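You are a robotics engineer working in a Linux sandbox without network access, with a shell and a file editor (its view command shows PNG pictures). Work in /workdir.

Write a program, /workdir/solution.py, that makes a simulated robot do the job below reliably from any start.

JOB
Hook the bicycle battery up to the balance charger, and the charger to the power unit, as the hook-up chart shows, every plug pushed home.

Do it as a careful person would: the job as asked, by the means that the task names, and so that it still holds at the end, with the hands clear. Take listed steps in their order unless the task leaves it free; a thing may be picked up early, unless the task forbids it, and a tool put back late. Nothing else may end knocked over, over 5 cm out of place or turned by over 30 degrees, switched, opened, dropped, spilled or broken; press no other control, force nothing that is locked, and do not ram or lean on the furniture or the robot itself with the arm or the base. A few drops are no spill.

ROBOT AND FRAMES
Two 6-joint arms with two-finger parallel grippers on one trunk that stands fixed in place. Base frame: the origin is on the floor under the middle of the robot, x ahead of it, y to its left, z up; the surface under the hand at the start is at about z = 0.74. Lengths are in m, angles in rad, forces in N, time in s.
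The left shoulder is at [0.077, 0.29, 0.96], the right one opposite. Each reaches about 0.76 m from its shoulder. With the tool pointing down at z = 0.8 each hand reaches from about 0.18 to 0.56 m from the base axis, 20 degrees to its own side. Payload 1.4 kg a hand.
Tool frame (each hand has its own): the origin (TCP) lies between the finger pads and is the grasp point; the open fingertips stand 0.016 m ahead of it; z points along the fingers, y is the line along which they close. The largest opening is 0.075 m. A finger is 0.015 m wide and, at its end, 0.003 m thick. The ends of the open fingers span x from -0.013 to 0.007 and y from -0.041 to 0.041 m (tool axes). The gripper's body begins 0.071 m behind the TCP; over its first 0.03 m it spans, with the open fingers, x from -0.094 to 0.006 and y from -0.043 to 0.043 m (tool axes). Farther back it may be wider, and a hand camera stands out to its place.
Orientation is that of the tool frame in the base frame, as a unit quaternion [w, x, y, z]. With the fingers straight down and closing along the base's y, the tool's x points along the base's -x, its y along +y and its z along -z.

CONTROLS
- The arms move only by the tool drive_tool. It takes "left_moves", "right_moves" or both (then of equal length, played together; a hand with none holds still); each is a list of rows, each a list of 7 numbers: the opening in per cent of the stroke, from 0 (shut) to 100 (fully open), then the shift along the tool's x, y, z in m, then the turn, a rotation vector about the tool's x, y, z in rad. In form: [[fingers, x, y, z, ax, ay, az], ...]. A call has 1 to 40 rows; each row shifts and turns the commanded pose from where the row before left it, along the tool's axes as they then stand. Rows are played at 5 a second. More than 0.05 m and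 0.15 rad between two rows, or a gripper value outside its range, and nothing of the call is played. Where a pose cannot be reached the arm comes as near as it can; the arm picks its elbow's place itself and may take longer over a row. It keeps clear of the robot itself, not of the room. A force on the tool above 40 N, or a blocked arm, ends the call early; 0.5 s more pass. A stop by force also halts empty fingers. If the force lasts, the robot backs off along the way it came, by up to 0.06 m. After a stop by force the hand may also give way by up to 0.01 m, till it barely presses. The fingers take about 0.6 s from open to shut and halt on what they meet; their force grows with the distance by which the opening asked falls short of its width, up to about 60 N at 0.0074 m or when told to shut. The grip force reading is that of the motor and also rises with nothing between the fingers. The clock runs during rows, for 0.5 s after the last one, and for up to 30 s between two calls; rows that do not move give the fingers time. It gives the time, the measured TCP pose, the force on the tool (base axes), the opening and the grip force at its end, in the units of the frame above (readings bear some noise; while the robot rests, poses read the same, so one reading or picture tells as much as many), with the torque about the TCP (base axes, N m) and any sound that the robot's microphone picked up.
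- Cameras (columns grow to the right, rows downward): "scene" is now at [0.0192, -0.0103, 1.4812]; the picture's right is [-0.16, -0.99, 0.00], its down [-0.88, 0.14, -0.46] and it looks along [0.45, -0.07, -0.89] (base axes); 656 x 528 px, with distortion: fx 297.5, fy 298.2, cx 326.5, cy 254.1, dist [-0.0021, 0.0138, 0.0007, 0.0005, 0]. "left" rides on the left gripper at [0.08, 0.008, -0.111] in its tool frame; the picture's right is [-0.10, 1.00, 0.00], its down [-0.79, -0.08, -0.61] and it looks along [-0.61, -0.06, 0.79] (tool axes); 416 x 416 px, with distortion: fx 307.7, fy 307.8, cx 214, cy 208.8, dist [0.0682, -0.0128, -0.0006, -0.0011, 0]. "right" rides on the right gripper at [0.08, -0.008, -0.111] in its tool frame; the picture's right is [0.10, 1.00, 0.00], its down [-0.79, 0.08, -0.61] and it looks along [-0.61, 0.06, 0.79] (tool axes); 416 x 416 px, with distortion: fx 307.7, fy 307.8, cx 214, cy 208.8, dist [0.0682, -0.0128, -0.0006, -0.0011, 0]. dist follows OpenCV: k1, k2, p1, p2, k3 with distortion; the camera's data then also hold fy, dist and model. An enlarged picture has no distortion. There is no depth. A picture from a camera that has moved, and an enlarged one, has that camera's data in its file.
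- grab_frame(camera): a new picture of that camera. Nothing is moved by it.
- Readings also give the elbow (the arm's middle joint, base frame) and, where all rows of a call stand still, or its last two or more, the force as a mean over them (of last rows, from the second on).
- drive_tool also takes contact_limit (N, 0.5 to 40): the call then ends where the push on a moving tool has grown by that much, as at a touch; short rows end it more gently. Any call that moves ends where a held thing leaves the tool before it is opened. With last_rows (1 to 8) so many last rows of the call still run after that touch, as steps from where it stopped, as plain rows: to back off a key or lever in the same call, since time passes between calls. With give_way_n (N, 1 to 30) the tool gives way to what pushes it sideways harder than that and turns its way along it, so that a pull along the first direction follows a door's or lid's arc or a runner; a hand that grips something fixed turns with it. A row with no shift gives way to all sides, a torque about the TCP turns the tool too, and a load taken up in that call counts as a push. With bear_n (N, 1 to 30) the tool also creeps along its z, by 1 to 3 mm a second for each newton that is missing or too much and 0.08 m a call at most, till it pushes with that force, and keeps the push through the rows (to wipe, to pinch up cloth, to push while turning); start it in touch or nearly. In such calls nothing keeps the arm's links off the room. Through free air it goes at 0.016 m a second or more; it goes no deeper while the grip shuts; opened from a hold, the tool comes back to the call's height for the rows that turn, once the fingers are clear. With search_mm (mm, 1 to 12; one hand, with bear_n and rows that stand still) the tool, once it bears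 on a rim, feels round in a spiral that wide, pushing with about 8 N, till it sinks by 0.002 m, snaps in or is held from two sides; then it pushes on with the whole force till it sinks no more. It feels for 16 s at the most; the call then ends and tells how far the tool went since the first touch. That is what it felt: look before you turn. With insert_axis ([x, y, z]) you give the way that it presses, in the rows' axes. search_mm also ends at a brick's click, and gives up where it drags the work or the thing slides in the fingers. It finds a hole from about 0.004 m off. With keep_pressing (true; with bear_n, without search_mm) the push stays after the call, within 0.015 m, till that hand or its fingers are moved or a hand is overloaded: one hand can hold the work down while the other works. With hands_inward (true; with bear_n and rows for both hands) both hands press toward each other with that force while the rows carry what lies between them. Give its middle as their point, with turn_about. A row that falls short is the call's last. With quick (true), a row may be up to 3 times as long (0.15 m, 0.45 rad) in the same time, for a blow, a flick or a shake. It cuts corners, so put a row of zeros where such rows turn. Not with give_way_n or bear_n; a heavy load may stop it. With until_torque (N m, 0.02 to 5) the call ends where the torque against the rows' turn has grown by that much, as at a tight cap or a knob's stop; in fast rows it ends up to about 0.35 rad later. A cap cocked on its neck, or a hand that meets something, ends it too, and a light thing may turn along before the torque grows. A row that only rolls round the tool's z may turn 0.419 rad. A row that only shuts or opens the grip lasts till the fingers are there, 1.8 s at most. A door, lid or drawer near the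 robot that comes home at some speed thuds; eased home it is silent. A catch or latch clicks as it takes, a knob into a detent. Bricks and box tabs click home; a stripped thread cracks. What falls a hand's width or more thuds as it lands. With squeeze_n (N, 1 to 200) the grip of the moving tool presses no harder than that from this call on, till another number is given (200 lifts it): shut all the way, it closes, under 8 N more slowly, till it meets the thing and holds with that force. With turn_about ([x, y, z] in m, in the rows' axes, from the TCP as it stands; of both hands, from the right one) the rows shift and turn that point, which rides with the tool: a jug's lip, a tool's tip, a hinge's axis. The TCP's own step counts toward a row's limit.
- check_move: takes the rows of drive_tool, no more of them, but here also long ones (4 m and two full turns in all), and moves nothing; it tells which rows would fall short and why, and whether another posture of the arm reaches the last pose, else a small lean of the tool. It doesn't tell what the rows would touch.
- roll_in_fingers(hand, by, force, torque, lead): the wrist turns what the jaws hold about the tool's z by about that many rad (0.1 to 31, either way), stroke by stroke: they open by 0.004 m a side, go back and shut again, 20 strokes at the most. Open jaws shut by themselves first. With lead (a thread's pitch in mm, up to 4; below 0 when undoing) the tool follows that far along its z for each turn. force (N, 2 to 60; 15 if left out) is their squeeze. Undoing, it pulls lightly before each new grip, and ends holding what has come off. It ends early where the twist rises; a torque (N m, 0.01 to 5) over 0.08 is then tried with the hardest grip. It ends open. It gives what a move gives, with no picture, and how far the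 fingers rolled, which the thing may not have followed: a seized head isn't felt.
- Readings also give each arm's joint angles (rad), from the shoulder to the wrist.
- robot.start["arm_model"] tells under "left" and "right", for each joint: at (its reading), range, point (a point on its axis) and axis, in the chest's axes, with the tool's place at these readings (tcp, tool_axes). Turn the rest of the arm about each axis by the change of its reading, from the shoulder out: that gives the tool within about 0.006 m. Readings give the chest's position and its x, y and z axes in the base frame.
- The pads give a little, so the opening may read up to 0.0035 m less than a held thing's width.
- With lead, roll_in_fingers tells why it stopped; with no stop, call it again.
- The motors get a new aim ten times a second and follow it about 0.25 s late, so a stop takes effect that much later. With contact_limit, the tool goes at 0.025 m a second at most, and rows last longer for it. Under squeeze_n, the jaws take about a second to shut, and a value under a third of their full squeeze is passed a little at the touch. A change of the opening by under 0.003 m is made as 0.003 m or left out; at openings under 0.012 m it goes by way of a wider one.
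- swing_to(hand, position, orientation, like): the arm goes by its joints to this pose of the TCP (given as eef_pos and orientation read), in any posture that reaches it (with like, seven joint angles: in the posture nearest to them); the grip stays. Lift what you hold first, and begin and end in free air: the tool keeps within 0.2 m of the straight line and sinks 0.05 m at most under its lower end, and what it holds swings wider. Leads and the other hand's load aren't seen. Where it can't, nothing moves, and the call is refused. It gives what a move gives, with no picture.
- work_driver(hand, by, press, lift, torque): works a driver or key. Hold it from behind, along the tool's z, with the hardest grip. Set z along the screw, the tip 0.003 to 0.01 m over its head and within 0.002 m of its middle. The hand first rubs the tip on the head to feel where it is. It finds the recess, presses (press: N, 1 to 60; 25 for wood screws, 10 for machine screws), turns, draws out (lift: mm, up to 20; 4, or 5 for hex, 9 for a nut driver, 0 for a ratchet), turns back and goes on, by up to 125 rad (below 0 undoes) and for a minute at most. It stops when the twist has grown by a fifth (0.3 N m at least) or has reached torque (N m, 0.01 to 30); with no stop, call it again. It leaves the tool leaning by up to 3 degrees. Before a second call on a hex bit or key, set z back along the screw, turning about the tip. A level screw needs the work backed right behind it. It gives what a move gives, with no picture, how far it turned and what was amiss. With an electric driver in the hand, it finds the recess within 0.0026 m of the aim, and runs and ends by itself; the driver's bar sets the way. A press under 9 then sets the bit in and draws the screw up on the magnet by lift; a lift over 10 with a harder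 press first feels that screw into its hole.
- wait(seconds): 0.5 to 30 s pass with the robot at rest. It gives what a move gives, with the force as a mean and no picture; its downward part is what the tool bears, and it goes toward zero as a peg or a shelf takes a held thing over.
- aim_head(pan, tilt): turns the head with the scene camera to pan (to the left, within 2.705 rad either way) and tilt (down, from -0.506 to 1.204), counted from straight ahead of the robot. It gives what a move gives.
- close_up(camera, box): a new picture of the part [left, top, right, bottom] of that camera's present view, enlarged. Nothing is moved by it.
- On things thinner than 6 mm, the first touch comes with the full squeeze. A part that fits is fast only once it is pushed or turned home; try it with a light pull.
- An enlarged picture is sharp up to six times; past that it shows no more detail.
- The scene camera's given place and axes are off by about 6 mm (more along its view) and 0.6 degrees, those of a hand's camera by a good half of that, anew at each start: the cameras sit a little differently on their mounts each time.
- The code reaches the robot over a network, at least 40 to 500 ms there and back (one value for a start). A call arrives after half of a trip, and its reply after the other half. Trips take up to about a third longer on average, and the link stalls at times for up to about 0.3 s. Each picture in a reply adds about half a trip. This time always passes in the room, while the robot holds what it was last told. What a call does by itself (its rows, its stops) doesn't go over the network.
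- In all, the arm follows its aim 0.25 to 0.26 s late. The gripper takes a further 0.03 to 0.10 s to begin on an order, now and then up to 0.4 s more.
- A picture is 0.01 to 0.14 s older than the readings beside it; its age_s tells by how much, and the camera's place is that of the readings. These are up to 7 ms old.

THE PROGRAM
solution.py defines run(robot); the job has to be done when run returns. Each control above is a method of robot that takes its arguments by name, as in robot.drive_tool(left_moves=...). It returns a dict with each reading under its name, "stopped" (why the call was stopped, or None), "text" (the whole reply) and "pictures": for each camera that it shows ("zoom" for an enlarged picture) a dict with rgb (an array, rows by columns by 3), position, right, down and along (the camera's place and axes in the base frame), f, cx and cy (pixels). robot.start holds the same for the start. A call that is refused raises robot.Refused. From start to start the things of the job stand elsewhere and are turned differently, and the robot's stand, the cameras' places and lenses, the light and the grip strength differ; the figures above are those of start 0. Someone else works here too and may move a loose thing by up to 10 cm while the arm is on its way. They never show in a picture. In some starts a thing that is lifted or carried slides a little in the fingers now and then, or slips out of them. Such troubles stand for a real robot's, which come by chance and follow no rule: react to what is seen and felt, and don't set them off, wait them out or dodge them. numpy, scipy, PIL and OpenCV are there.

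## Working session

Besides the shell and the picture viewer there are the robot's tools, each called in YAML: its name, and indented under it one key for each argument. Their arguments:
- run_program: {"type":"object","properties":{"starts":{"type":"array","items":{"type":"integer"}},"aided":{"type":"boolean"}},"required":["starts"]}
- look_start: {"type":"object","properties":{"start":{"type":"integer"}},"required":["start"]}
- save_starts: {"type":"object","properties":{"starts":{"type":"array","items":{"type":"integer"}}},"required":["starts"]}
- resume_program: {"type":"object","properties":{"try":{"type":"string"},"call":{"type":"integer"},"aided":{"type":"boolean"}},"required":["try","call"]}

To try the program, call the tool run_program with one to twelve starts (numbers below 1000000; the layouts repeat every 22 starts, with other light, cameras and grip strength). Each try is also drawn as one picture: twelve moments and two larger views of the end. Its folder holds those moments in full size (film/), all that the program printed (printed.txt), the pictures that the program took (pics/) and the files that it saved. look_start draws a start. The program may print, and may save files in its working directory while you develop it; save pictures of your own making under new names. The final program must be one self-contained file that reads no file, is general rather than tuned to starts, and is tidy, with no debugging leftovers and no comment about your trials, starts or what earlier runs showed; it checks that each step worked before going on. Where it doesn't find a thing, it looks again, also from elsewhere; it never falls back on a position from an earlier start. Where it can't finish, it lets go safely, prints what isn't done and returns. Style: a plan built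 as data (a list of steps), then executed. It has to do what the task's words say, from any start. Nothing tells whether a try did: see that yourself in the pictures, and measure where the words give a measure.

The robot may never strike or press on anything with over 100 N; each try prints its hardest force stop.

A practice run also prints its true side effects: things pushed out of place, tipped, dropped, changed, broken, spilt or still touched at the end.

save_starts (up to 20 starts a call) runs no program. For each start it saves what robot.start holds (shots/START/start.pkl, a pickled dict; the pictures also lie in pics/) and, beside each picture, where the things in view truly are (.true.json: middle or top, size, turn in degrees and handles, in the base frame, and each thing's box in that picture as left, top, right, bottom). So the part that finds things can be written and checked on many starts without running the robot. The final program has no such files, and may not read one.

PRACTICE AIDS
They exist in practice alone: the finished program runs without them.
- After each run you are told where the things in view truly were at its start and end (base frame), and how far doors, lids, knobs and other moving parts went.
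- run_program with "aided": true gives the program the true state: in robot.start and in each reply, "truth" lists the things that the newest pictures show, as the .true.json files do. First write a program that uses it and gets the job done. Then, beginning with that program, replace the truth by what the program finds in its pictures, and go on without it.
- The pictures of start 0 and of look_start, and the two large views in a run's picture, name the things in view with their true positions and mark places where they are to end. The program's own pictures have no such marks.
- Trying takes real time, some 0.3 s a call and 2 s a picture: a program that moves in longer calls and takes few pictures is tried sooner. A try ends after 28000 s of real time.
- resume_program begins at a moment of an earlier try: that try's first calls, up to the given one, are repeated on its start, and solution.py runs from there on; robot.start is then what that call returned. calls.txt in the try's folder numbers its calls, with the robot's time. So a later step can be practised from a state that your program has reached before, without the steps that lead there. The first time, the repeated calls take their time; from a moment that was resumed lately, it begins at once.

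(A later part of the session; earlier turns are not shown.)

```bash
cd /workdir && cp src_025/b_shapes.py src_025/c_vision.py src/ && cat src/c_vision.py src/d_arm.py
```

```text
# ---------------------------------------------------------------- vision

BENCH_GREY = 120


def camera_pose(picture):
    return pose(picture["position"], turn_of(np.column_stack([picture[k] for k in ("right", "down", "along")])))


class View:
    """A picture without distortion, its camera's pose, and the pixels known to be covered."""

    def __init__(self, rgb, focal, centre, camera):
        self.rgb = cv2.GaussianBlur(rgb.astype(np.float32), (0, 0), 0.7)
        self.focal, self.centre, self.camera = focal, np.array(centre, float), camera
        self.covered = np.zeros(rgb.shape[:2], np.uint8)
        self.maps = {}

    def project(self, points):
        local = apply(inverse(self.camera), points)
        return self.centre + self.focal * local[..., :2] / np.maximum(local[..., 2:], 0.01)

    def cover(self, shape, T, margin=1.0 * MM):
        """Marks the pixels that this shape takes up."""
        self.maps = {}
        for _, points in shape:
            points = apply(T, points)
            hull = cv2.convexHull(self.project(points).round().astype(np.int32))
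            width = 2 * margin * self.focal / np.linalg.norm(points.mean(0) - self.camera[:3, 3])
            cv2.fillConvexPoly(self.covered, hull, 1)
            cv2.polylines(self.covered, [hull], True, 1, int(width) + 1)

    def shows(self, pixels):
        u, v = pixels.round().astype(int).T
        rows, columns = self.covered.shape
        inside = (u > 2) & (v > 2) & (u < columns - 3) & (v < rows - 3)
        return inside & (self.covered[v.clip(0, rows - 1), u.clip(0, columns - 1)] == 0)

    def colours_at(self, pixels):
        u, v = pixels.round().astype(int).clip(0, np.array(self.rgb.shape[1::-1]) - 1).T
        return self.rgb[v, u]

    def outline(self, shape, T, spacing):
        """Samples along the shape's outline: points in its frame, pixels, outward normals, tints."""
        hulls = []
        for _, points in shape:
            pixels = self.project(apply(T, points))
            order = cv2.convexHull(pixels.astype(np.float32), returnPoints=False)[:, 0]
            sides = np.roll(pixels[order], -1, 0) - pixels[order]
            lengths = np.linalg.norm(sides, axis=1) + 1e-9
            hulls.append((points[order], pixels[order], sides[:, ::-1] * (1, -1) / lengths[:, None], lengths))
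        samples = []
        for i, (tint, _) in enumerate(shape):
            if tint is None:
                continue
            corners, _, normals, lengths = hulls[i]
            ends = np.cumsum(lengths)
            count = int(np.clip(ends[-1] / spacing, 8, 160))
            way = (np.arange(count) + 0.5) * ends[-1] / count
            side = np.searchsorted(ends, way)
            rest = ((ends[side] - way) / lengths[side])[:, None]
            points = rest * corners[side] + (1 - rest) * np.roll(corners, -1, 0)[side]
            pixels = self.project(apply(T, points))
            free = np.ones(count, bool)
            for j, (other, _) in enumerate(shape):
                if j > i or (j < i and other == tint):
                    free &= ((pixels[:, None] - hulls[j][1]) * hulls[j][2]).sum(2).max(1) > 1.0
            samples.append((points[free], pixels[free], normals[side][free], np.full(free.sum(), tint, object)))
        return [np.concatenate(column) for column in zip(*samples)]

    def edge_maps(self, tint, cell):
        """For 16 directions, how clearly an edge of this tint passes near each cell of the picture."""
        if (tint, cell) not in self.maps:
            small = cv2.resize(self.rgb, None, fx=1 / cell, fy=1 / cell, interpolation=cv2.INTER_AREA)
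            value = small @ np.float32(TINTS[tint])
            light = cv2.blur(small.mean(2), (3, 3)) + 10
            slope = [cv2.Sobel(value, -1, *d, scale=-0.25) / light for d in ((1, 0), (0, 1))]
            size = np.hypot(*slope) + 1e-6
            covered = cv2.resize(self.covered, small.shape[1::-1], interpolation=cv2.INTER_NEAREST) > 0
            maps = []
            for angle in np.arange(16) * np.pi / 8:
                agreement = np.maximum(slope[0] * np.cos(angle) + slope[1] * np.sin(angle), 0) / size
                clear = (size ** 2 / (size ** 2 + 0.18 ** 2) * agreement ** 4).astype(np.float32)
                clear[covered] = 0.25
                maps.append(0.7 * cv2.dilate(clear, np.ones((3, 3))) + 0.3 * clear)
            self.maps[tint, cell] = maps
        return self.maps[tint, cell]

    def search(self, shape, guesses, reach, cell):
        """Slides each guessed pose across the view by up to reach. Gives (score, pose), best first."""
        found = []
        for T in guesses:
            metres = cell * apply(inverse(self.camera), T[:3, 3])[2] / self.focal
            r = int(np.clip(reach / metres, 1, 90))
            _, pixels, normals, tints = self.outline(shape, T, 2 * cell)
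            directions = np.round(np.arctan2(normals[:, 1], normals[:, 0]) * 8 / np.pi).astype(int) % 16
            score = np.zeros((2 * r + 1, 2 * r + 1), np.float32)
            for (u, v), direction, tint in zip((pixels // cell).astype(int) - r, directions, tints):
                part = self.edge_maps(tint, cell)[direction][max(v, 0):max(v + 2 * r + 1, 0),
                                                             max(u, 0):max(u + 2 * r + 1, 0)]
                score[max(-v, 0):, max(-u, 0):][:part.shape[0], :part.shape[1]] += part - 0.25
            v, u = np.unravel_index(score.argmax(), score.shape)
            shift = self.camera[:3, :2] @ (u - r, v - r) * metres
            found.append((score[v, u] / len(pixels) + 0.25, pose(shift) @ T))
        return sorted(found, key=lambda item: -item[0])

    def edges_near(self, pixels, normals, tints, window):
        """Distance along each normal to the likeliest edge of its tint, and that edge's clearness."""
        steps = np.arange(-int(2 * window) - 3, int(2 * window) + 4)
        along = normals[:, ::-1] * (1, -1)
        colours = 0
        for aside in (-1.5, 0, 1.5):
            grid = ((pixels + aside * along)[:, None] + steps[:, None] * normals[:, None]).astype(np.float32)
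            colours = colours + cv2.remap(self.rgb, grid, None, cv2.INTER_LINEAR,
                                          borderMode=cv2.BORDER_REPLICATE) / 3
        value = (colours * np.array([TINTS[t] for t in tints])[:, None]).sum(2)
        drop = value[:, :-2] - value[:, 2:]
        drop = np.maximum(drop, -0.6 * drop * (tints == "white")[:, None])      # white may lie in shadow
        before, here, after = drop[:, :-2], drop[:, 1:-1], drop[:, 2:]
        contrast = np.maximum(here, 0) / (colours.mean(2)[:, 2:-2] + 10)
        clear = contrast ** 2 / (contrast ** 2 + 0.15 ** 2) * (here >= before) * (here > after)
        best = np.arange(len(pixels)), (clear * np.exp(-0.5 * (steps[2:-2] / window) ** 2)).argmax(1)
        bend = np.minimum(before[best] - 2 * here[best] + after[best], -1e-6)
        return steps[2:-2][best[1]] + np.clip(0.5 * (before[best] - after[best]) / bend, -0.5, 0.5), clear[best]

    def fit(self, shape, T, prior, sigma, windows=(6, 4, 3, 2, 1.5, 1.5)):
        """Lays the outline on the picture's edges. Gives the share of it that fits, and the pose."""
        share = 0.0
        for window in windows:
            samples = self.outline(shape, T, 3)
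            points, pixels, normals, tints = [column[self.shows(samples[1])] for column in samples]
            if len(points) < 12:
                return 0.0, T
            distance, clear = self.edges_near(pixels, normals, tints, window)
            edges = pixels + distance[:, None] * normals

            def misses(trial):
                return ((self.project(apply(trial, points)) - edges) * normals).sum(1)

            slopes = np.column_stack([(misses(T @ pose(d[:3], d[3:])) - misses(T)) / 1e-5
                                      for d in np.eye(6) * 1e-5])
            for _ in range(4):
                miss = misses(T)
                weighted = slopes.T * (clear ** 2 / (1 + (miss / (0.6 * window)) ** 2) ** 2)
                step = -np.linalg.solve(weighted @ slopes + np.diag(sigma ** -2.0),
                                        weighted @ miss - offset(T, prior) / sigma ** 2)
                T = T @ pose(step[:3], step[3:])
            share = np.mean((abs(misses(T)) < 1.3) & (clear > 0.25))
        return share, T

    def likeness(self, shape, T):
        """From 0 to 1, how well the picture has this shape's outline at this pose."""
        _, pixels, normals, tints = self.outline(shape, T, 2)
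        distance, clear = self.edges_near(pixels, normals, tints, 1.5)
        return np.mean((abs(distance) < 1.3) * np.minimum(2 * clear, 1) * self.shows(pixels))

    def colouring(self, plug, T):
        """From 0 to 1, how well the picture has this plug's colour at this pose."""
        return np.sqrt(np.mean(has_colour(self.colours_at(self.project(apply(T, plug.core))), plug.colour)))


def has_colour(rgb, colour):
    """Whether pixels have the colour of this lead."""
    r, g, b = np.moveaxis(rgb / BENCH_GREY, -1, 0)
    plain = rgb.max(-1) < 1.5 * rgb.min(-1)
    return {"red": r > 1.8 * g, "yellow": (g > 1.6 * b) & (r > g),
            "white": plain & (g > 0.8), "black": plain & (g < 0.7)}[colour]


class Camera:
    """Takes enlarged pictures, with their colours balanced on the grey of the bench."""

    def __init__(self, robot, name):
        self.robot, self.name, self.lens = robot, name, robot.start["pictures"][name]
        self.gains = np.ones(3)

    def view(self, place, point, radius):
        """What lies around a point, seen by the camera at this place."""
        x, y, z = apply(inverse(place), point)
        size = np.array(self.lens["rgb"].shape[1::-1])
        half = size * min(self.lens["f"] * radius / z / size[0], 0.5)
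        middle = np.clip(np.array([x, y]) * self.lens["f"] / z + (self.lens["cx"], self.lens["cy"]), half, size - half)
        box = np.r_[middle - half, middle + half].round().astype(int).tolist()
        picture = self.robot.close_up(camera=self.name, box=box)["pictures"]["zoom"]
        return View(picture["rgb"] * self.gains, picture["f"], (picture["cx"], picture["cy"]), place)

    def balance(self, view):
        self.gains *= BENCH_GREY / np.median(view.rgb[view.covered == 0], axis=0)


# ---------------------------------------------------------------- arms

STIFFNESS = np.array([80, 80, np.inf, 80, 10, 10, 10])      # of the joints, N m / rad
STICKING = np.array([3, 15, 0, 6, 6, 8, 5]) * 1e-3          # lead that a joint needs to keep moving, rad
CREEP = np.array([3, 1.2, 1, 3, 5, 1.5, 1.5]) * 1e-3        # way over which that lead builds up, rad
MOST_GIVE = 0.5                                             # of a joint under load, rad
STROKE = 75 * MM


class Arm:
    """Moves one arm, making up for the offsets, friction and softness of its joints."""

    def __init__(self, robot, side):
        self.robot, self.side = robot, side
        self.model = {key: np.array(value, float) for key, value in robot.start["arm_model"][side].items()}
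        self.chest = np.array(robot.start["chest position"])
        self.offsets, self.sag = np.zeros(7), np.zeros(7)
        self.read(robot.start)
        self.aim, self.opening = self.joints, self.gap

    def kinematics(self, joints):
        """The tool's pose and its Jacobian."""
        T, axes, points = pose(self.chest), [], []
        for axis, point, angle in zip(self.model["axis"], self.model["point"], joints - self.model["at"]):
            axes.append(T[:3, :3] @ axis)
            points.append(apply(T, point))
            T = T @ pose(point, axis * angle) @ pose(-point)
        T = T @ pose(self.model["tcp"], turn_of(self.model["tool_axes"].T))
        return T, np.vstack([np.cross(axes, T[:3, 3] - points).T, np.transpose(axes)])

    def joints_for(self, target):
        """Joint angles that come nearest to this pose, and how far they miss it."""
        joints, weights = self.joints, np.array([1, 1, 1, 0.3, 0.3, 0.3])
        for _ in range(40):
            T, J = self.kinematics(joints)
            miss = weights * np.r_[(target - T)[:3, 3], turn_of(target @ inverse(T))]
            if np.linalg.norm(miss) < 1e-5:
                break
            J = J * weights[:, None]
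            step = J.T @ np.linalg.solve(J @ J.T + 1e-4 * np.eye(6), miss)
            joints = np.clip(joints + step / max(1, abs(step).max() / 0.3), *self.model["range"].T + self.offsets)
        return joints, np.linalg.norm(miss)

    def read(self, reply):
        self.reply, self.gap = reply, reply[self.side + "_finger_gap"]
        joints = np.array(reply[self.side + "_joint angles"])
        T, J = self.kinematics(joints)
        self.joints = joints + np.linalg.pinv(J[:3]) @ (reply[self.side + "_eef_pos"] - T[:3, 3]) + self.offsets
        self.tool = self.kinematics(self.joints)[0]

    def correct(self, tool):
        """Takes note of where the tool is seen to be."""
        change = self.joints_for(tool)[0] - self.joints
        self.offsets, self.aim = self.offsets + change, self.aim + change
        self.read(self.reply)

    def rows(self, aims):
        path = [self.kinematics(aim - self.offsets)[0] for aim in [self.aim, *aims]]
        fingers = float(np.clip(100 * self.opening / STROKE, 0, 100))
        return {self.side + "_moves": [[fingers] + offset(a, b).tolist() for a, b in zip(path, path[1:])]}

    def reaches(self, *targets):
        """Whether the arm gets to all these poses, short of being stretched out or meeting the robot."""
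        goals, misses = zip(*map(self.joints_for, targets))
        if max(misses) > 1 * MM or min(goal[3] for goal in goals) < 0.6:
            return False
        text = self.robot.check_move(**self.rows(goals))["text"]
        DBG.p("check", text)  #dbg
        return "every row is in reach" in text

    def drive(self, aims):
        """Plays one row for each set of joint angles."""
        for start in range(0, len(aims), 40):
            part = aims[start:start + 40]
            self.read(self.robot.drive_tool(**self.rows(part)))
            self.aim = part[-1]
            DBG.drive(self, self.aim, len(part))  #dbg
            if self.reply["stopped"] or "out of reach" in self.reply["text"]:
                self.aim = self.joints
            if self.reply["stopped"]:
                raise Trouble(self.reply["stopped"])

    def ramp(self, *aims, pace=0.045):
        """Leads the joints' aim evenly through new ones."""
        rows = []
        for start, end in zip((self.aim,) + aims, aims):
            rows += list(np.linspace(start, end, int(abs(end - start).max() / pace) + 2)[1:])
        self.drive(rows + rows[-1:])

    def lead_for(self, change):
        """How far the aim has to run ahead of each joint for it to make this change."""
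        return self.sag + STICKING * np.tanh(change / CREEP)

    def move(self, *targets, speed=0.15):
        """Goes through free air along straight lines."""
        goals = [self.joints]
        for start, end in zip((self.tool,) + targets, targets):
            way = offset(start, end)
            count = int(max(np.linalg.norm(way[:3]), 0.3 * np.linalg.norm(way[3:])) / (0.2 * speed)) + 1
            for part in np.linspace(0, way, count + 1)[1:]:
                goal, miss = self.joints_for(start @ pose(part[:3], part[3:]))
                goals.append(goal)
            if miss > 10 * MM:
                raise Trouble(f"the {self.side} arm does not reach that far")
        aims = [goal + self.lead_for(goal - before) for before, goal in zip(goals, goals[1:])]
        self.drive([(self.aim + aims[0]) / 2, *aims, aims[-1]])
        self.aim = self.joints + np.clip(self.aim - self.joints, -STICKING - 0.012, STICKING + 0.012)
        if np.linalg.norm((self.tool - targets[-1])[:3, 3]) > 25 * MM:
            raise Trouble(f"the {self.side} arm did not get there")

    def settle(self, target, tolerance, tries):
        """Creeps to a pose close by."""
        goal = self.joints_for(target)[0]
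        for _ in range(tries):
            if np.linalg.norm(offset(self.tool, target) * (1, 1, 1, 0.03, 0.03, 0.03)) < tolerance:
                break
            change = goal - self.joints
            self.ramp(goal + self.lead_for(change))
            rest = goal - self.joints
            self.sag = np.clip(self.sag + np.where(rest * change > 0, 0.6, 0.25) * rest, -0.03, 0.03)
            DBG.p("   settle", (self.tool - target)[:3, 3] * 1e3)  #dbg

    def advance(self, target):
        """Goes on a short way in about the same direction, so that the joints keep their lead."""
        self.ramp(self.aim + self.joints_for(target)[0] - self.joints)

    def bearing(self, target, line, force, lead=None):
        """The aim with which the tool bears on something at this pose, along the line's x axis."""
        goal = self.joints_for(target)[0]
        lead = self.lead_for(goal - self.joints) if lead is None else lead
        J = self.kinematics(goal)[1]
        give = J.T @ np.r_[line[:3, 0], np.cross((line - target)[:3, 3], line[:3, 0])] / STIFFNESS
        return goal + lead + give * min(force, MOST_GIVE / abs(give).max())

    def press(self, target, line, force, lead=None, pace=0.005):
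        self.ramp(self.bearing(target, line, force, lead), pace=pace)

    def grip(self, opening):
        self.opening = opening
        self.drive([self.aim] * 2)
```

```bash
cd /workdir && cat src/e_hand.py
```

```text
# ---------------------------------------------------------------- hands

PARKING = {"left": hand_pose((0.22, 0.43, 1.03), 0, 20 * DEG), "right": hand_pose((0.26, -0.32, 1.03), 0, 20 * DEG)}
NEAR_TRUNK = 0.36
DOWNWARD = pose(turn=(0, np.pi / 2, 0))
PUSHES = ((8, 0), (14, 0), (20, 0), (20, 2), (22, 3), (22, 3), (22, 4))     # force in N, rocking in degrees


class Hand(Arm):
    """An arm with its camera and the plug that it holds."""

    def __init__(self, robot, side):
        super().__init__(robot, side)
        self.camera = Camera(robot, side)
        self.mount = inverse(self.tool) @ camera_pose(self.camera.lens)
        self.plug, self.held, self.lodged = None, None, False

    def view(self, T, radius, hide_fingers=True):
        view = self.camera.view(self.tool @ self.mount, T[:3, 3], radius)
        if hide_fingers:
            view.cover(hand_shape(self.plug.width if self.plug else self.gap), self.tool, 0.5 * MM)
        return view

    def find_mount(self):
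        """Where the camera sits on the hand, from where it sees the fingertips, and how sure that is."""
        view, shape = self.view(self.tool @ pose(FINGERTIP), self.gap / 2 + 18 * MM, False), hand_shape(self.gap)
        guesses = [pose(view.camera[:3, 2] * depth * MM) @ self.tool for depth in range(-12, 13, 2)]
        share, T = max([view.fit(shape, T, self.tool, spread(5, 0.3))
                        for _, T in view.search(shape, guesses, 12 * MM, 2)[:3]], key=first)
        DBG.p("fingers", share, offset(self.tool, T)[:3] * 1e3); DBG.show(view, [(shape, T)], "fingers %.2f" % share)  #dbg
        view.cover(shape, T)
        self.camera.balance(view)
        return share, inverse(T) @ view.camera

    def find_device(self, shape, expected, socket, radius):
        """The pose of a device as this hand sees it."""
        view = self.view(expected @ socket, radius)
        if self.plug:
            view.cover(self.plug.shape, self.tool @ self.held)
        fits = [view.fit(shape, expected, expected, spread(10, 0.5))]
        if fits[0][0] < 0.85:
            guesses = [view.camera @ pose((0, 0, depth * MM), (0, 0, roll * DEG)) @ inverse(view.camera)
                       @ expected @ pose(turn=(0, pitch * DEG, 0))
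                       for depth in (-12, 0, 12) for roll in (-6, -3, 0, 3, 6) for pitch in (-4, 0, 4)]
            fits += [view.fit(shape, T, expected, spread(15, (2, 1, 2)), (10, 8, 6, 4, 3, 2, 1.5, 1.5))
                     for _, T in view.search(shape, guesses, radius / 3, 4)[:3]]
        share, T = max(fits, key=first)
        DBG.p("device", share, offset(expected @ socket, T @ socket) / spread(1, 1)); DBG.show(view, [(shape, T)], "device %.2f" % share)  #dbg
        if share < 0.45:
            raise Trouble("the device is not where it was seen")
        return T

    def find_plug(self, plug, expected, reach):
        """The pose of a plug that is to be gripped."""
        view = self.view(expected, 25 * MM + reach)
        guesses = [pose(view.camera[:3, 2] * depth * reach) @ expected @ pose(turn=(0, 0, yaw * DEG))
                   for depth in (-0.5, 0, 0.5) for yaw in (-10, -5, 0, 5, 10)]
        fits = [view.fit(plug.shape, T, expected, spread((10, 10, 2), (0.5, 0.5, 5)))[1]
                for _, T in view.search(plug.shape, guesses, reach, 4)[:3]]
        score, T = max([(view.likeness(plug.shape, T) * (0.6 + 0.4 * view.colouring(plug, T)), T) for T in fits],
                       key=first)
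        DBG.p("plug", score, offset(expected, T) / spread(1, 1)); DBG.show(view, [(plug.shape, T)], "plug %.2f" % score)  #dbg
        if score < 0.3:
            raise Trouble(f"the {plug.colour} plug is not where it was seen")
        return T

    def find_held(self):
        """Measures how the plug sits between the fingers, and follows it if it has slid."""
        shape, expected = self.plug.silhouette, self.tool @ self.held
        view = self.view(expected, 30 * MM)
        guesses = [expected @ pose((x * MM, 0, 0), (0, pitch * DEG, 0)) for pitch in range(-24, 25, 4) for x in (-5, 0, 5)]
        slid_share, slid = max([view.fit(shape, guess, expected, spread((1, 0.5, 1), (0.3, 5, 0.3)))
                                for _, guess in view.search(shape, guesses, 10 * MM, 3)[:3]], key=first)
        share, T = max([view.fit(shape, guess, expected, spread((2, 0.5, 0.05), (0.3, 3, 0.3)))
                        for guess in [slid] + [expected @ pose((x * MM, 0, 0)) for x in (-3, 0, 3)]], key=first)
        DBG.p("held", share, offset(expected, T) / spread(1, 1), "slid", slid_share, offset(expected, slid) / spread(1, 1), self.gap * 1e3)  #dbg
        if slid_share > share + 0.12:
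            share, T = slid_share, slid
            DBG.p("SLID")  #dbg
        DBG.show(view, [(shape, T)], "held %.2f" % share)  #dbg
        if share < 0.3 or not self.grips(self.plug):
            raise Trouble(f"the {self.plug.colour} plug has slipped")
        self.held = inverse(self.tool) @ T

    def grips(self, plug):
        return -2.5 * MM < self.gap - plug.width < 0.3 * MM

    def close_on(self, plug, held):
        self.grip(0)
        DBG.p("gap", self.gap * 1e3)  #dbg
        if not self.grips(plug):
            raise Trouble(f"the fingers have not closed on the {plug.colour} plug alone")
        self.plug, self.held = plug, held

    def take(self, plug, T, grasp, margin):
        """Comes down on a plug that lies on the bench, looking on the way, and lifts it."""
        self.opening = plug.width + 2 * margin
        self.move(raised(T @ grasp, 70 * MM), raised(T @ grasp, 32 * MM))
        T = self.find_plug(plug, T, 25 * MM)
        for leeway in (5 * MM, 7 * MM, 10 * MM):
            self.move(raised(T @ grasp, 16 * MM), speed=0.04)
            self.settle(raised(T @ grasp, 15 * MM), 1.5 * MM, 2)
            T = self.find_plug(plug, T, 8 * MM)
            self.move(raised(T @ grasp, 2 * MM), speed=0.03)
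            self.press(raised(T @ grasp, -3 * MM), T @ DOWNWARD, 2)
            T = self.find_plug(plug, T, 6 * MM)
            miss = offset(T, self.tool @ inverse(grasp))
            DBG.p("grasp miss", miss / spread(1, 1))  #dbg
            if abs(miss[0]) < leeway and abs(miss[1]) < margin and miss[2] < 5 * MM:
                break
        else:
            raise Trouble(f"the fingers do not get round the {plug.colour} plug")
        self.close_on(plug, inverse(pose((miss[0], 0, 0)) @ grasp))
        self.move(raised(self.tool, 15 * MM), speed=0.05)

    def carry(self, T):
        """Takes the plug over the other leads, and well in front of the devices, to this pose."""
        here = self.tool @ self.held
        tops = [raised(place, BENCH + 45 * MM - place[2, 3]) for place in (here, T)]
        back = pose((min(T[0, 3] - here[0, 3], 0), 0, 0)) @ tops[0]
        self.move(*[place @ inverse(self.held) for place in (tops[0], back, tops[1], T)], speed=0.08)

    def lay(self, T, over=False):
        """Lays the plug on the bench; on a short way it stays low, unless it has to go over a lead."""
        if over or np.linalg.norm((self.tool @ self.held - T)[:2, 3]) > 50 * MM:
            self.carry(raised(T, 6 * MM))
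        else:
            self.move(raised(T, 6 * MM) @ inverse(self.held), speed=0.04)
        self.press(raised(T, -3 * MM) @ inverse(self.held), T @ DOWNWARD, 1.5)
        self.let_go()

    def let_go(self):
        self.ramp(self.joints + self.sag)
        self.plug, self.lodged = None, False
        self.grip(self.gap + 9 * MM)

    def park(self):
        """Goes up and out of the head camera's way."""
        if abs(offset(self.tool, PARKING[self.side])[:3]).max() > 20 * MM:
            if self.tool[2, 3] < BENCH + 0.1:
                back = np.clip(self.tool[0, 3] - NEAR_TRUNK, 0, 8 * MM)
                self.move(pose((-back, 0, 40 * MM)) @ self.tool, speed=0.06)
            self.move(raised(self.tool, max(BENCH + 0.13 - self.tool[2, 3], 0)), PARKING[self.side], speed=0.18)


class Insertion:
    """Guides the plug in a hand into a socket by the hand's camera."""

    def __init__(self, hand, shape, device, socket):
        self.hand, self.shape, self.device, self.socket = hand, shape, device, socket
        self.mouth, self.lead = device @ socket, None

    def look(self, radius=85 * MM):
        """Finds the device anew; notes how deep a held plug's tip is and how far off the socket's axis."""
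        hand = self.hand
        self.device = hand.find_device(self.shape, self.device, self.socket, radius)
        self.mouth = self.device @ self.socket
        if hand.plug:
            self.depth, *self.aside = offset(self.mouth, hand.tool @ hand.held @ hand.plug.tip)[:3]
            hand.lodged = self.depth > 2 * MM
            DBG.p("   tip", offset(self.mouth, hand.tool @ hand.held @ hand.plug.tip) / spread(1, 1))  #dbg

    def tool_at(self, depth, rise=0.0, aside=0.0):
        return self.mouth @ pose((0, aside, rise)) @ self.hand.plug.at_depth(depth) @ inverse(self.hand.held)

    def show_place(self):
        """The tool's pose at which the camera sees the plug against the plain face beside the socket."""
        plug = self.hand.plug
        spot = np.array([0, 27 if plug.colour in ("black", "white") else -27, 16 if plug.round else 8]) * MM
        camera = offset(self.hand.held @ plug.tip, self.hand.mount)[:3]
        x, y, z = spot - camera * 30 * MM / camera[0]
        return self.tool_at(x, z, y)

    def inspect(self):
        """Measures how the plug sits in the fingers."""
        self.hand.move(self.show_place(), speed=0.05)
        self.hand.settle(self.show_place(), 2.5 * MM, 3)
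        self.hand.find_held()

    def enter(self, rise):
        """Steers the tip into the socket in short steps. Tells whether it stayed on the axis."""
        self.hand.move(self.tool_at(-34 * MM, rise), self.tool_at(-22 * MM, rise), speed=0.04)
        self.hand.advance(self.tool_at(-16 * MM, rise))
        for depth in (-11, -7, -4, -1.5, 2):
            self.look()
            if depth > -11 and np.hypot(*self.aside) > 6 * MM:
                raise Trouble(f"something is in the way of the {self.hand.plug.colour} plug")
            if depth < 0:
                self.lead = self.hand.aim - self.hand.joints
            self.hand.advance(self.tool_at(depth * MM, 0.75 * rise + 0.25 * self.aside[1], 0.25 * self.aside[0]))
        self.hand.press(self.tool_at(5 * MM, rise), self.mouth, 3, lead=self.lead, pace=0.02)
        self.look()
        DBG.p("ENTERED")  #dbg
        return np.hypot(*self.aside) < 3 * MM

    def take_hold(self, plug, depth, grasp):
        """Grips a plug that sits so deep in the socket."""
        hand, grasp_in_socket = self.hand, plug.at_depth(depth) @ grasp
        hand.opening = plug.width + 12 * MM
        hand.move(*[pose((-15 * MM, 0, height * MM)) @ self.mouth @ grasp_in_socket for height in (70, 35)])
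        for height in (16, 4, 0):
            self.look(130 * MM)
            hand.move(raised(self.mouth @ grasp_in_socket, height * MM), speed=0.03)
            hand.settle(raised(self.mouth @ grasp_in_socket, height * MM), 1 * MM, 2)
        hand.close_on(plug, inverse(grasp))
        self.look()
        hand.held = inverse(hand.tool) @ self.mouth @ plug.at_depth(depth)

    def stroke(self, force, rocking):
        """Pushes once, rocking the plug about its tip while it bears the whole force."""
        hand, home = self.hand, self.tool_at(self.hand.plug.nose)
        tip = hand.held @ hand.plug.tip
        rocked = [home @ tip @ pose(turn=rocking * DEG * np.array([0, np.sin(angle), np.cos(angle)])) @ inverse(tip)
                  for angle in np.arange(6) * np.pi / 3]
        aims = [hand.bearing(T, self.mouth, force, self.lead) for T in ([home, *rocked, home] if rocking else [home])]
        try:
            hand.ramp(*aims, hand.bearing(home, self.mouth, 3, self.lead))
        except Trouble:     # while the plug is held, a stop only ends the stroke
            self.lead = np.zeros(7)
            if not hand.grips(hand.plug):
                raise
        DBG.p("PUSH", force, rocking)  #dbg

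    def push_home(self, pushes):
        """Pushes in strokes of growing force till the plug snaps in. Tells whether it is home."""
        nose = self.hand.plug.nose
        for force, rocking in pushes:
            for _ in range(5):
                before = self.mouth
                self.stroke(force, rocking)
                if "snap" in self.hand.reply["text"]:
                    self.hand.lodged = True
                    return True
                self.look()
                least = min(nose - (6.5 if rocking else 9.5) * MM, 5 * MM)
                if np.hypot(*self.aside) > 3 * MM or self.depth < least:
                    return False
                device_slid = np.linalg.norm(offset(before, self.mouth) / spread(10, 5)) > 1
                if not device_slid:
                    break
        return self.depth > nose - 2 * MM

    def back_off(self):
        """Draws the tip back, unless it is too deep in for that. Tells whether it came free."""
        if self.depth > 6 * MM:
            return False
        self.hand.press(self.tool_at(self.depth), self.mouth, 0, pace=0.02)
        self.hand.move(self.tool_at(-10 * MM), speed=0.04)
        self.look()
        if self.depth > 0:
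            return False
        self.hand.move(self.tool_at(-30 * MM, 5 * MM), speed=0.04)
        return True
```

```bash
cd /workdir && cat src/f_survey.py
```

```text
# ---------------------------------------------------------------- survey of the bench

PLUG_HEIGHT = 6 * MM
LEAD_HEIGHT = 9 * MM
LEAD_LENGTH = 0.35
AREA = np.array([(0.15, -0.50), (0.78, 0.58)])
GRAIN = 0.7 * MM


def flat(x, y, height, yaw):
    """A level pose at this height over the bench."""
    return pose((x, y, BENCH + height), (0, 0, yaw))


def plan_view(views):
    """Joins views from one place into one that looks straight down; later ones lie on top."""
    place = views[0].camera[:3, 3]
    camera = pose(place, np.array([1, -1, 0]) * np.pi / np.sqrt(2))
    focal, centre = (place[2] - BENCH) / GRAIN, (AREA[1] - place[:2])[::-1] / GRAIN
    rays = camera[:3, :3] @ np.column_stack([np.eye(3, 2), [*-centre, focal]])
    rgb = np.zeros((*((AREA[1] - AREA[0]) / GRAIN).astype(int), 3), np.float32)
    for view in views:
        warp = np.column_stack([view.focal * np.eye(3, 2), [*view.centre, 1]]) @ view.camera[:3, :3].T @ rays
        cv2.warpPerspective(view.rgb, warp, rgb.shape[1::-1], rgb, cv2.INTER_LINEAR | cv2.WARP_INVERSE_MAP,
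                            cv2.BORDER_TRANSPARENT)
    return View(rgb, focal, centre, camera)


def way_along(line):
    return np.r_[0, np.linalg.norm(np.diff(line, axis=0), axis=1).cumsum()]


def bow(A, B):
    """Points along the bow that a lead takes between plugs at these two poses."""
    t = np.linspace(0, 1, 120)[:, None]
    weights = np.hstack([(1 - t) ** 3, 3 * t * (1 - t) ** 2, 3 * t ** 2 * (1 - t), t ** 3])
    for reach in np.arange(0.03, 0.3, 0.01):
        handle = np.array([(-9 * MM, 0, 0), (-reach, 0, 0)])
        points = weights @ np.vstack([apply(A, handle), apply(B, handle[::-1])])
        if way_along(points)[-1] > LEAD_LENGTH:
            break
    return points


def room(points, plug, T, stretch=(-18 * MM, 28 * MM)):
    """How far these points stay from a stretch of a plug that lies at this pose."""
    x, y, _ = apply(inverse(T), points).T
    return np.hypot(x - x.clip(*stretch), np.maximum(abs(y) - plug.width / 2, 0)).min(initial=1.0)


def lack(space, wanted):
    return max(0.0, 1 - space / wanted)


def cheapest_way(cost, start, end):
    """The cells (column, row) along the cheapest way across a map."""
    cells, cost = np.arange(cost.size).reshape(cost.shape), cost.ravel()
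    width = cells.shape[1]
    steps = {1: 1, width: 1, width - 1: np.sqrt(2), width + 1: np.sqrt(2)}
    graph = sparse.diags([(cost[step:] + cost[:-step]) * length for step, length in steps.items()], list(steps))
    previous = dijkstra(graph, directed=False, indices=cells[end[1], end[0]], return_predecessors=True)[1]
    way = [cells[start[1], start[0]]]
    while previous[way[-1]] >= 0:
        way.append(previous[way[-1]])
    return np.column_stack(np.divmod(way, width)[::-1])


def crossings(line, other):
    """The pairs of steps at which, seen from above, two lines cross."""
    def parted(a, b):
        steps, ways = np.diff(a, axis=0)[:, None], b - a[:-1, None]
        return np.diff(steps[..., 0] * ways[..., 1] > steps[..., 1] * ways[..., 0], axis=1)

    return np.argwhere(parted(line, other) & parted(other, line).T)


class Survey:
    """What the head's camera shows. Sockets, and the plugs meant for them, go by (device, colour)."""

    def __init__(self, views, least, earlier):
        self.view, self.least = plan_view(views), least
        self.devices, self.depths, self.plugs = {}, {}, {}
        for name in ("charger", "power unit", "battery"):
            self.find_device(name, [earlier.devices[name]] if earlier else [])
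        behind = self.view.project(apply(self.devices["charger"], (0.11, 0, 0)))[1]
        self.view.covered[:max(int(behind), 0)] = 1
        self.marks = self.mark_leads()
        for colour, plug in PLUGS.items():
            empty = [key for key in self.ends(colour) if key not in self.depths]
            self.pair_off(empty, self.find_loose(plug, len(empty)))
        self.loose = {key: T for key, T in self.plugs.items() if key not in self.depths}
        self.leads = {colour: self.find_lead(colour) for colour in PLUGS}
        courses = {colour: self.trace(colour) for colour in PLUGS if set(self.ends(colour)) <= set(self.plugs)}
        self.courses = {colour: course for colour, course in courses.items() if way_along(course)[-1] > LEAD_LENGTH}
        self.tops = {pair: self.find_tops(*pair) for pair in itertools.permutations(self.courses, 2)}
        DBG.p("tops", {a[0] + b[0]: "".join(c[0] for c in t) for (a, b), t in self.tops.items() if t and list(PLUGS).index(a) > list(PLUGS).index(b)}, [k for k in self.loose if self.twists(k)])  #dbg
        DBG.show(self.view, [(self.shape_of(n), T) for n, T in self.devices.items()] + [(PLUGS[c].shape, T) for (_, c), T in self.plugs.items()], "survey", [c[::4] for c in self.courses.values()])  #dbg

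    @staticmethod
    def ends(colour):
        return [(name, colour) for name, device in DEVICES.items() if colour in device.sockets]

    @classmethod
    def twin(cls, key):
        return next(end for end in cls.ends(key[1]) if end != key)

    def socket(self, key):
        return self.devices[key[0]] @ DEVICES[key[0]].sockets[key[1]]

    def home(self, key):
        """The pose of the plug when it is home."""
        return self.socket(key) @ PLUGS[key[1]].at_depth(PLUGS[key[1]].nose)

    def is_home(self, key):
        return self.depths.get(key, 0) > PLUGS[key[1]].nose - 2 * MM

    def shape_of(self, name):
        """A device's shape, with the plugs in its sockets hiding parts of it."""
        return DEVICES[name].shape + [
            (None, apply(socket @ PLUGS[colour].at_depth(self.depths[name, colour]), points))
            for colour, socket in DEVICES[name].sockets.items() if (name, colour) in self.depths
            for _, points in PLUGS[colour].shape[1:]]

    def far_end(self, key):
        """The pose of the other plug of this plug's lead; if that is hidden, where it belongs."""
        return self.plugs.get(self.twin(key), self.home(self.twin(key)))

    def obstacles(self, key):
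        """Points all over the other leads and over the far end of this plug's own."""
        far_end = np.vstack([PLUGS[key[1]].core * 1.4, np.linspace(0, (-70 * MM, 0, 0), 20)])
        return np.vstack([apply(self.far_end(key), far_end)] + [self.leads[other] for other in PLUGS if other != key[1]])

    def finger_room(self, key, shift=0.0):
        return room(self.obstacles(key), PLUGS[key[1]], self.plugs[key], (shift - 12 * MM, shift + 7 * MM))

    def touching(self, key):
        """The colours of the other leads that lie on this loose plug or hard beside it."""
        return [colour for colour, points in self.leads.items()
                if colour != key[1] and key in self.loose and room(points, PLUGS[key[1]], self.loose[key]) < 6 * MM]

    def lead_after(self, key, T):
        """How a lead will lie once this plug of it is at a new pose; a short move shifts only its near part."""
        even = bow(T, self.far_end(key))
        if key[1] not in self.courses:
            return even
        course, stops = self.courses[key[1]][::1 if key == self.ends(key[1])[0] else -1], way_along(even)
        now = np.column_stack([np.interp(stops + 24 * MM, way_along(course), values) for values in course.T])
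        return now + (even - now) * np.exp(-(stops[:, None] / (0.04 + 4 * distance(T, self.plugs[key]))) ** 2)

    def rooms_after(self, key, T):
        """How far a lead will stay from each loose plug once this plug of it is at a new pose."""
        lead = self.lead_after(key, T)
        return {other: room(lead[:30] if other[1] == key[1] else lead, PLUGS[other[1]], place)
                for other, place in self.loose.items() if other != key}

    @classmethod
    def end_towards(cls, colour, other):
        """The end of a lead that is on the side of another lead."""
        sockets = DEVICES["charger"].sockets
        return cls.ends(colour)[int(sockets[other][1, 3] < sockets[colour][1, 3])]

    def meetings(self, key):
        """For each other lead: its colour, how often it has to cross this plug's lead in the end,
        how often it does now, and how often it still does when this plug is lifted."""
        for (colour, other), tops in self.tops.items():
            if colour == key[1]:
                nearest = tops[:1] if key == self.ends(colour)[0] else tops[-1:]
                same_devices = self.ends(colour)[0][0] == self.ends(other)[0][0]
                yield other, int(same_devices), len(tops), len(tops) - (nearest == [colour])

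    def twists(self, key):
        """How often this plug's lead crosses another, where lifting the plug over it undoes a needless crossing."""
        return max((now for other, needed, now, lifted in self.meetings(key)
                    if now > max(needed, lifted) and key == self.end_towards(key[1], other)), default=0)

    def twisted_by(self, key, T):
        """The colours of the leads that a lead will cross needlessly once this plug of it is at a new pose."""
        lead = self.lead_after(key, T)
        return [other for other, needed, _, lifted in self.meetings(key)
                if lifted >= needed and (len(crossings(lead, self.courses[other])) - lifted) % 2]

    def free_places(self, key):
        """Where a plug could be laid clear of the leads, now and later. Gives (cost, pose), best first."""
        plug, T, far_end = PLUGS[key[1]], self.plugs[key], self.far_end(key)
        others = [colour for colour in PLUGS if colour != key[1]]
        later = np.vstack([bow(*map(self.home, self.ends(colour))) for colour in others]
                          + [self.lead_after(other, self.home(other)) for other in self.loose if other[1] in others])
        now, toll = self.obstacles(key), 20 if self.touching(key) else 0
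        middle = self.devices["charger"][1, 3]
        side, may_stray = np.sign(self.socket(key)[1, 3] - middle), self.twists(key) > 1
        outward = np.sign((self.socket(key) - self.socket(self.twin(key)))[1, 3])
        least_span = 150 * MM if self.twin(key) in self.loose and self.twists(self.twin(key)) else 40 * MM

        def cost(place):
            span = distance(place, far_end)
            crowding = 4 * lack(room(now, plug, place), 22 * MM) + 2 * lack(room(later, plug, place), 22 * MM)
            tangling = (sum(4 * lack(space, 20 * MM) for space in self.rooms_after(key, place).values())
                        + 6 * len(self.twisted_by(key, place)))
            bending = 20 * abs(span - np.clip(span, 0.07, 0.22)) + 4 * lack(outward * (place - far_end)[1, 3], least_span)
            straying = (0.1 if may_stray else 1) * lack(side * (place[1, 3] - middle), 15 * MM)
            way = 2 * distance(T, place) + 2 * distance(place, self.home(key))
            return crowding + tangling + bending + straying + way + toll * max(distance(T, place) - 40 * MM, 0)

        front = min(self.socket(end)[0, 3] for colour in PLUGS for end in self.ends(colour))
        places = [flat(front - back * MM, T[1, 3] + aside * MM, PLUG_HEIGHT, 0)
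                  for back in range(60, 140, 15) for aside in range(-150, 151, 10)]
        return sorted(zip(map(cost, places), places), key=first)

    def clearance(self, tool, gap):
        """How near the hand comes to a device."""
        points = hand_points(gap)
        local = {name: apply(inverse(T) @ tool, points) for name, T in self.devices.items()}
        return min(np.maximum(DEVICES[name].bounds[0] - p, p - DEVICES[name].bounds[1]).max(1).min()
                   for name, p in local.items())

    def on_level(self, pixels, height):
        """The points at this height over the bench that these pixels show."""
        depth = self.view.camera[2, 3] - BENCH - height
        return apply(self.view.camera, np.insert((pixels - self.view.centre) / self.view.focal, 2, 1, -1) * depth)

    def levelled(self, T, height):
        """Moves a pose along the line of sight to its known height."""
        return flat(*self.on_level(self.view.project(T[:3, 3]), height)[:2], height, yaw_of(T))

    def find_device(self, name, hints):
        """Finds a device and the plugs in its sockets."""
        view, shape = self.view, DEVICES[name].shape
        guesses = [flat(x, y, 0, yaw * DEG) for x in (0.41, 0.52) for y in np.arange(-0.35, 0.5, 0.1)
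                   for yaw in range(-28, 29, 7)]
        fits = [view.fit(shape, T, T, spread(8, (0.5, 0.5, 3))) for T in hints]
        for T in hints + [T for _, T in view.search(shape, guesses, 70 * MM, 7)[:5]]:
            T = view.search(shape, [T @ pose(turn=(0, 0, yaw * DEG)) for yaw in range(-8, 9, 2)], 20 * MM, 3)[0][1]
            fits.append(view.fit(shape, T, T, spread(8, (0.5, 0.5, 3))))
        DBG.p("fits", name, np.array([(s, T[1, 3]) for s, T in fits]).ravel())  #dbg
        T = max(fits, key=first)[1]
        for _ in range(2):
            share, T = view.fit(self.shape_of(name), T, T, spread(3, (0.5, 0.5, 1)), (3, 2, 1.5))
            self.devices[name] = self.levelled(T, 0)
            for colour in DEVICES[name].sockets:
                self.find_seated((name, colour))
        DBG.p("survey", name, share, T[:2, 3] * 1e3, yaw_of(T) / DEG, {k[1]: round(float(d) * 1e3, 1) for k, d in self.depths.items() if k[0] == name})  #dbg
        if share < 0.45:
            raise Trouble(f"the {name} is not to be seen")
        view.cover(self.shape_of(name), T)

    def find_seated(self, key):
        """Notes how deep a plug sits in this socket, if there is one."""
        plug, socket = PLUGS[key[1]], self.socket(key)
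        guesses = [socket @ plug.at_depth(depth) for depth in np.arange(plug.nose, 0, -3 * MM)]
        fits = [self.view.fit(plug.shape[1:], T, T, spread((3, 1, 0.1), (0.1, 0.1, 2)), (3, 2, 1.5)) for T in guesses]
        score, T = max([(self.view.likeness(plug.shape[1:], T) * self.view.colouring(plug, T), T) for _, T in fits],
                       key=first)
        depth = offset(socket, T @ plug.tip)[0]
        DBG.p("  socket", plug.colour, score, offset(socket, T @ plug.tip)[:2] * 1e3) if score > .2 else 0  #dbg
        if score > 0.42 and depth > -2 * MM:
            self.plugs[key], self.depths[key] = T, depth

    def find_loose(self, plug, count):
        """Poses of up to so many plugs of this kind that lie on the bench."""
        guesses = [flat(x, y, PLUG_HEIGHT, yaw * DEG) for x in (0.3, 0.5) for y in np.arange(-0.38, 0.5, 0.21)
                   for yaw in range(0, 360, 10)]
        found = []
        for _ in range(count):
            fits = [self.view.fit(plug.shape, T, T, spread((5, 5, 0.5), (2, 2, 8)), (4, 3, 2, 1.5))[1]
                    for _, T in self.view.search(plug.shape, guesses, 110 * MM, 3)[:8]]
            score, T = max([(self.view.likeness(plug.shape, T) * self.view.colouring(plug, T), T) for T in fits],
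                           key=first)
            DBG.p("  loose", plug.colour, score, T[:2, 3] * 1e3, yaw_of(T) / DEG)  #dbg
            if score > self.least:
                found.append(self.levelled(T, PLUG_HEIGHT))
                self.view.cover(plug.shape, T, 2 * MM)
        return found

    def pair_off(self, empty, plugs):
        """Gives each loose plug one of the empty sockets, so that the ways are short."""
        def way(keys):
            return sum(((self.socket(key) - T)[:2, 3] ** 2).sum() for key, T in zip(keys, plugs))

        self.plugs.update(zip(min(itertools.permutations(empty), key=way), plugs))

    def cells(self, points):
        """Where points lie in the maps of the leads' colours."""
        return (self.view.project(points) / 2).round().astype(int).clip(0, np.array(self.marks["red"].shape[::-1]) - 1)

    def mark_leads(self):
        """For each lead a map, half as fine as the view, of where the bench has its colour."""
        rgb = self.view.rgb[::2, ::2]
        bench = cv2.medianBlur(rgb.mean(2).clip(0, 255).astype(np.uint8), 23)
        dark = rgb.max(2) < 0.62 * bench
        marks = {"red": has_colour(rgb, "red") & ~dark, "black": dark, "yellow": has_colour(rgb, "yellow") & ~dark,
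                 "white": (rgb.max(2) < 1.4 * rgb.min(2)) & (rgb.mean(2) > 1.23 * bench)}
        return {colour: mark & (self.view.covered[::2, ::2] == 0) for colour, mark in marks.items()}

    def find_lead(self, colour):
        """Points all over a lead and its plugs."""
        mark = self.marks[colour] & (self.view.covered[::2, ::2] == 0)
        blobs = cv2.connectedComponents(cv2.dilate(np.uint8(mark), np.ones((2, 2))))[1] * mark
        pixels = 2 * np.argwhere((blobs > 0) & (np.bincount(blobs.ravel())[blobs] > 36))[::2, ::-1]
        return np.vstack([self.on_level(pixels, LEAD_HEIGHT)] + [
            apply(T, PLUGS[colour].core * 1.4) for key, T in self.plugs.items() if key[1] == colour])

    def trace(self, colour):
        """Points along a lead, from the front of one plug to that of the other, also where it is hidden."""
        own = self.marks[colour]
        ahead = np.linspace(*AREA[::-1, :1], len(own))
        bare = np.interp(ahead, (0.19, 0.33), (2, 60))      # next to the trunk a lead may be out of sight
        cost = np.select([own, np.any(list(self.marks.values()), axis=0)], [1, np.minimum(bare, 10)], bare)
        axis = np.linspace((15 * MM, 0, 0), (-18 * MM, 0, 0), 24)
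        start, end = [self.cells(apply(self.plugs[key], axis)) for key in self.ends(colour)]
        cells = np.vstack([start, cheapest_way(cv2.GaussianBlur(cost, (0, 0), 0.6), start[-1], end[-1]), end[::-1]])
        return self.on_level(ndimage.gaussian_filter1d(2.0 * cells, 2, axis=0, mode="nearest"), LEAD_HEIGHT)

    def find_tops(self, colour, other):
        """Which lead is on top where one crosses the other, along the first; like ones in a row cancel."""
        def unbroken(lead, step):
            u, v = self.cells(self.courses[lead][max(step - 3, 0):step + 5]).T
            return self.marks[lead][v, u].mean(), lead

        tops = []
        for i, j in crossings(self.courses[colour], self.courses[other]):
            top = max(unbroken(colour, i), unbroken(other, j))[1]
            tops = tops[:-1] if tops[-1:] == [top] else tops + [top]
        return tops
```

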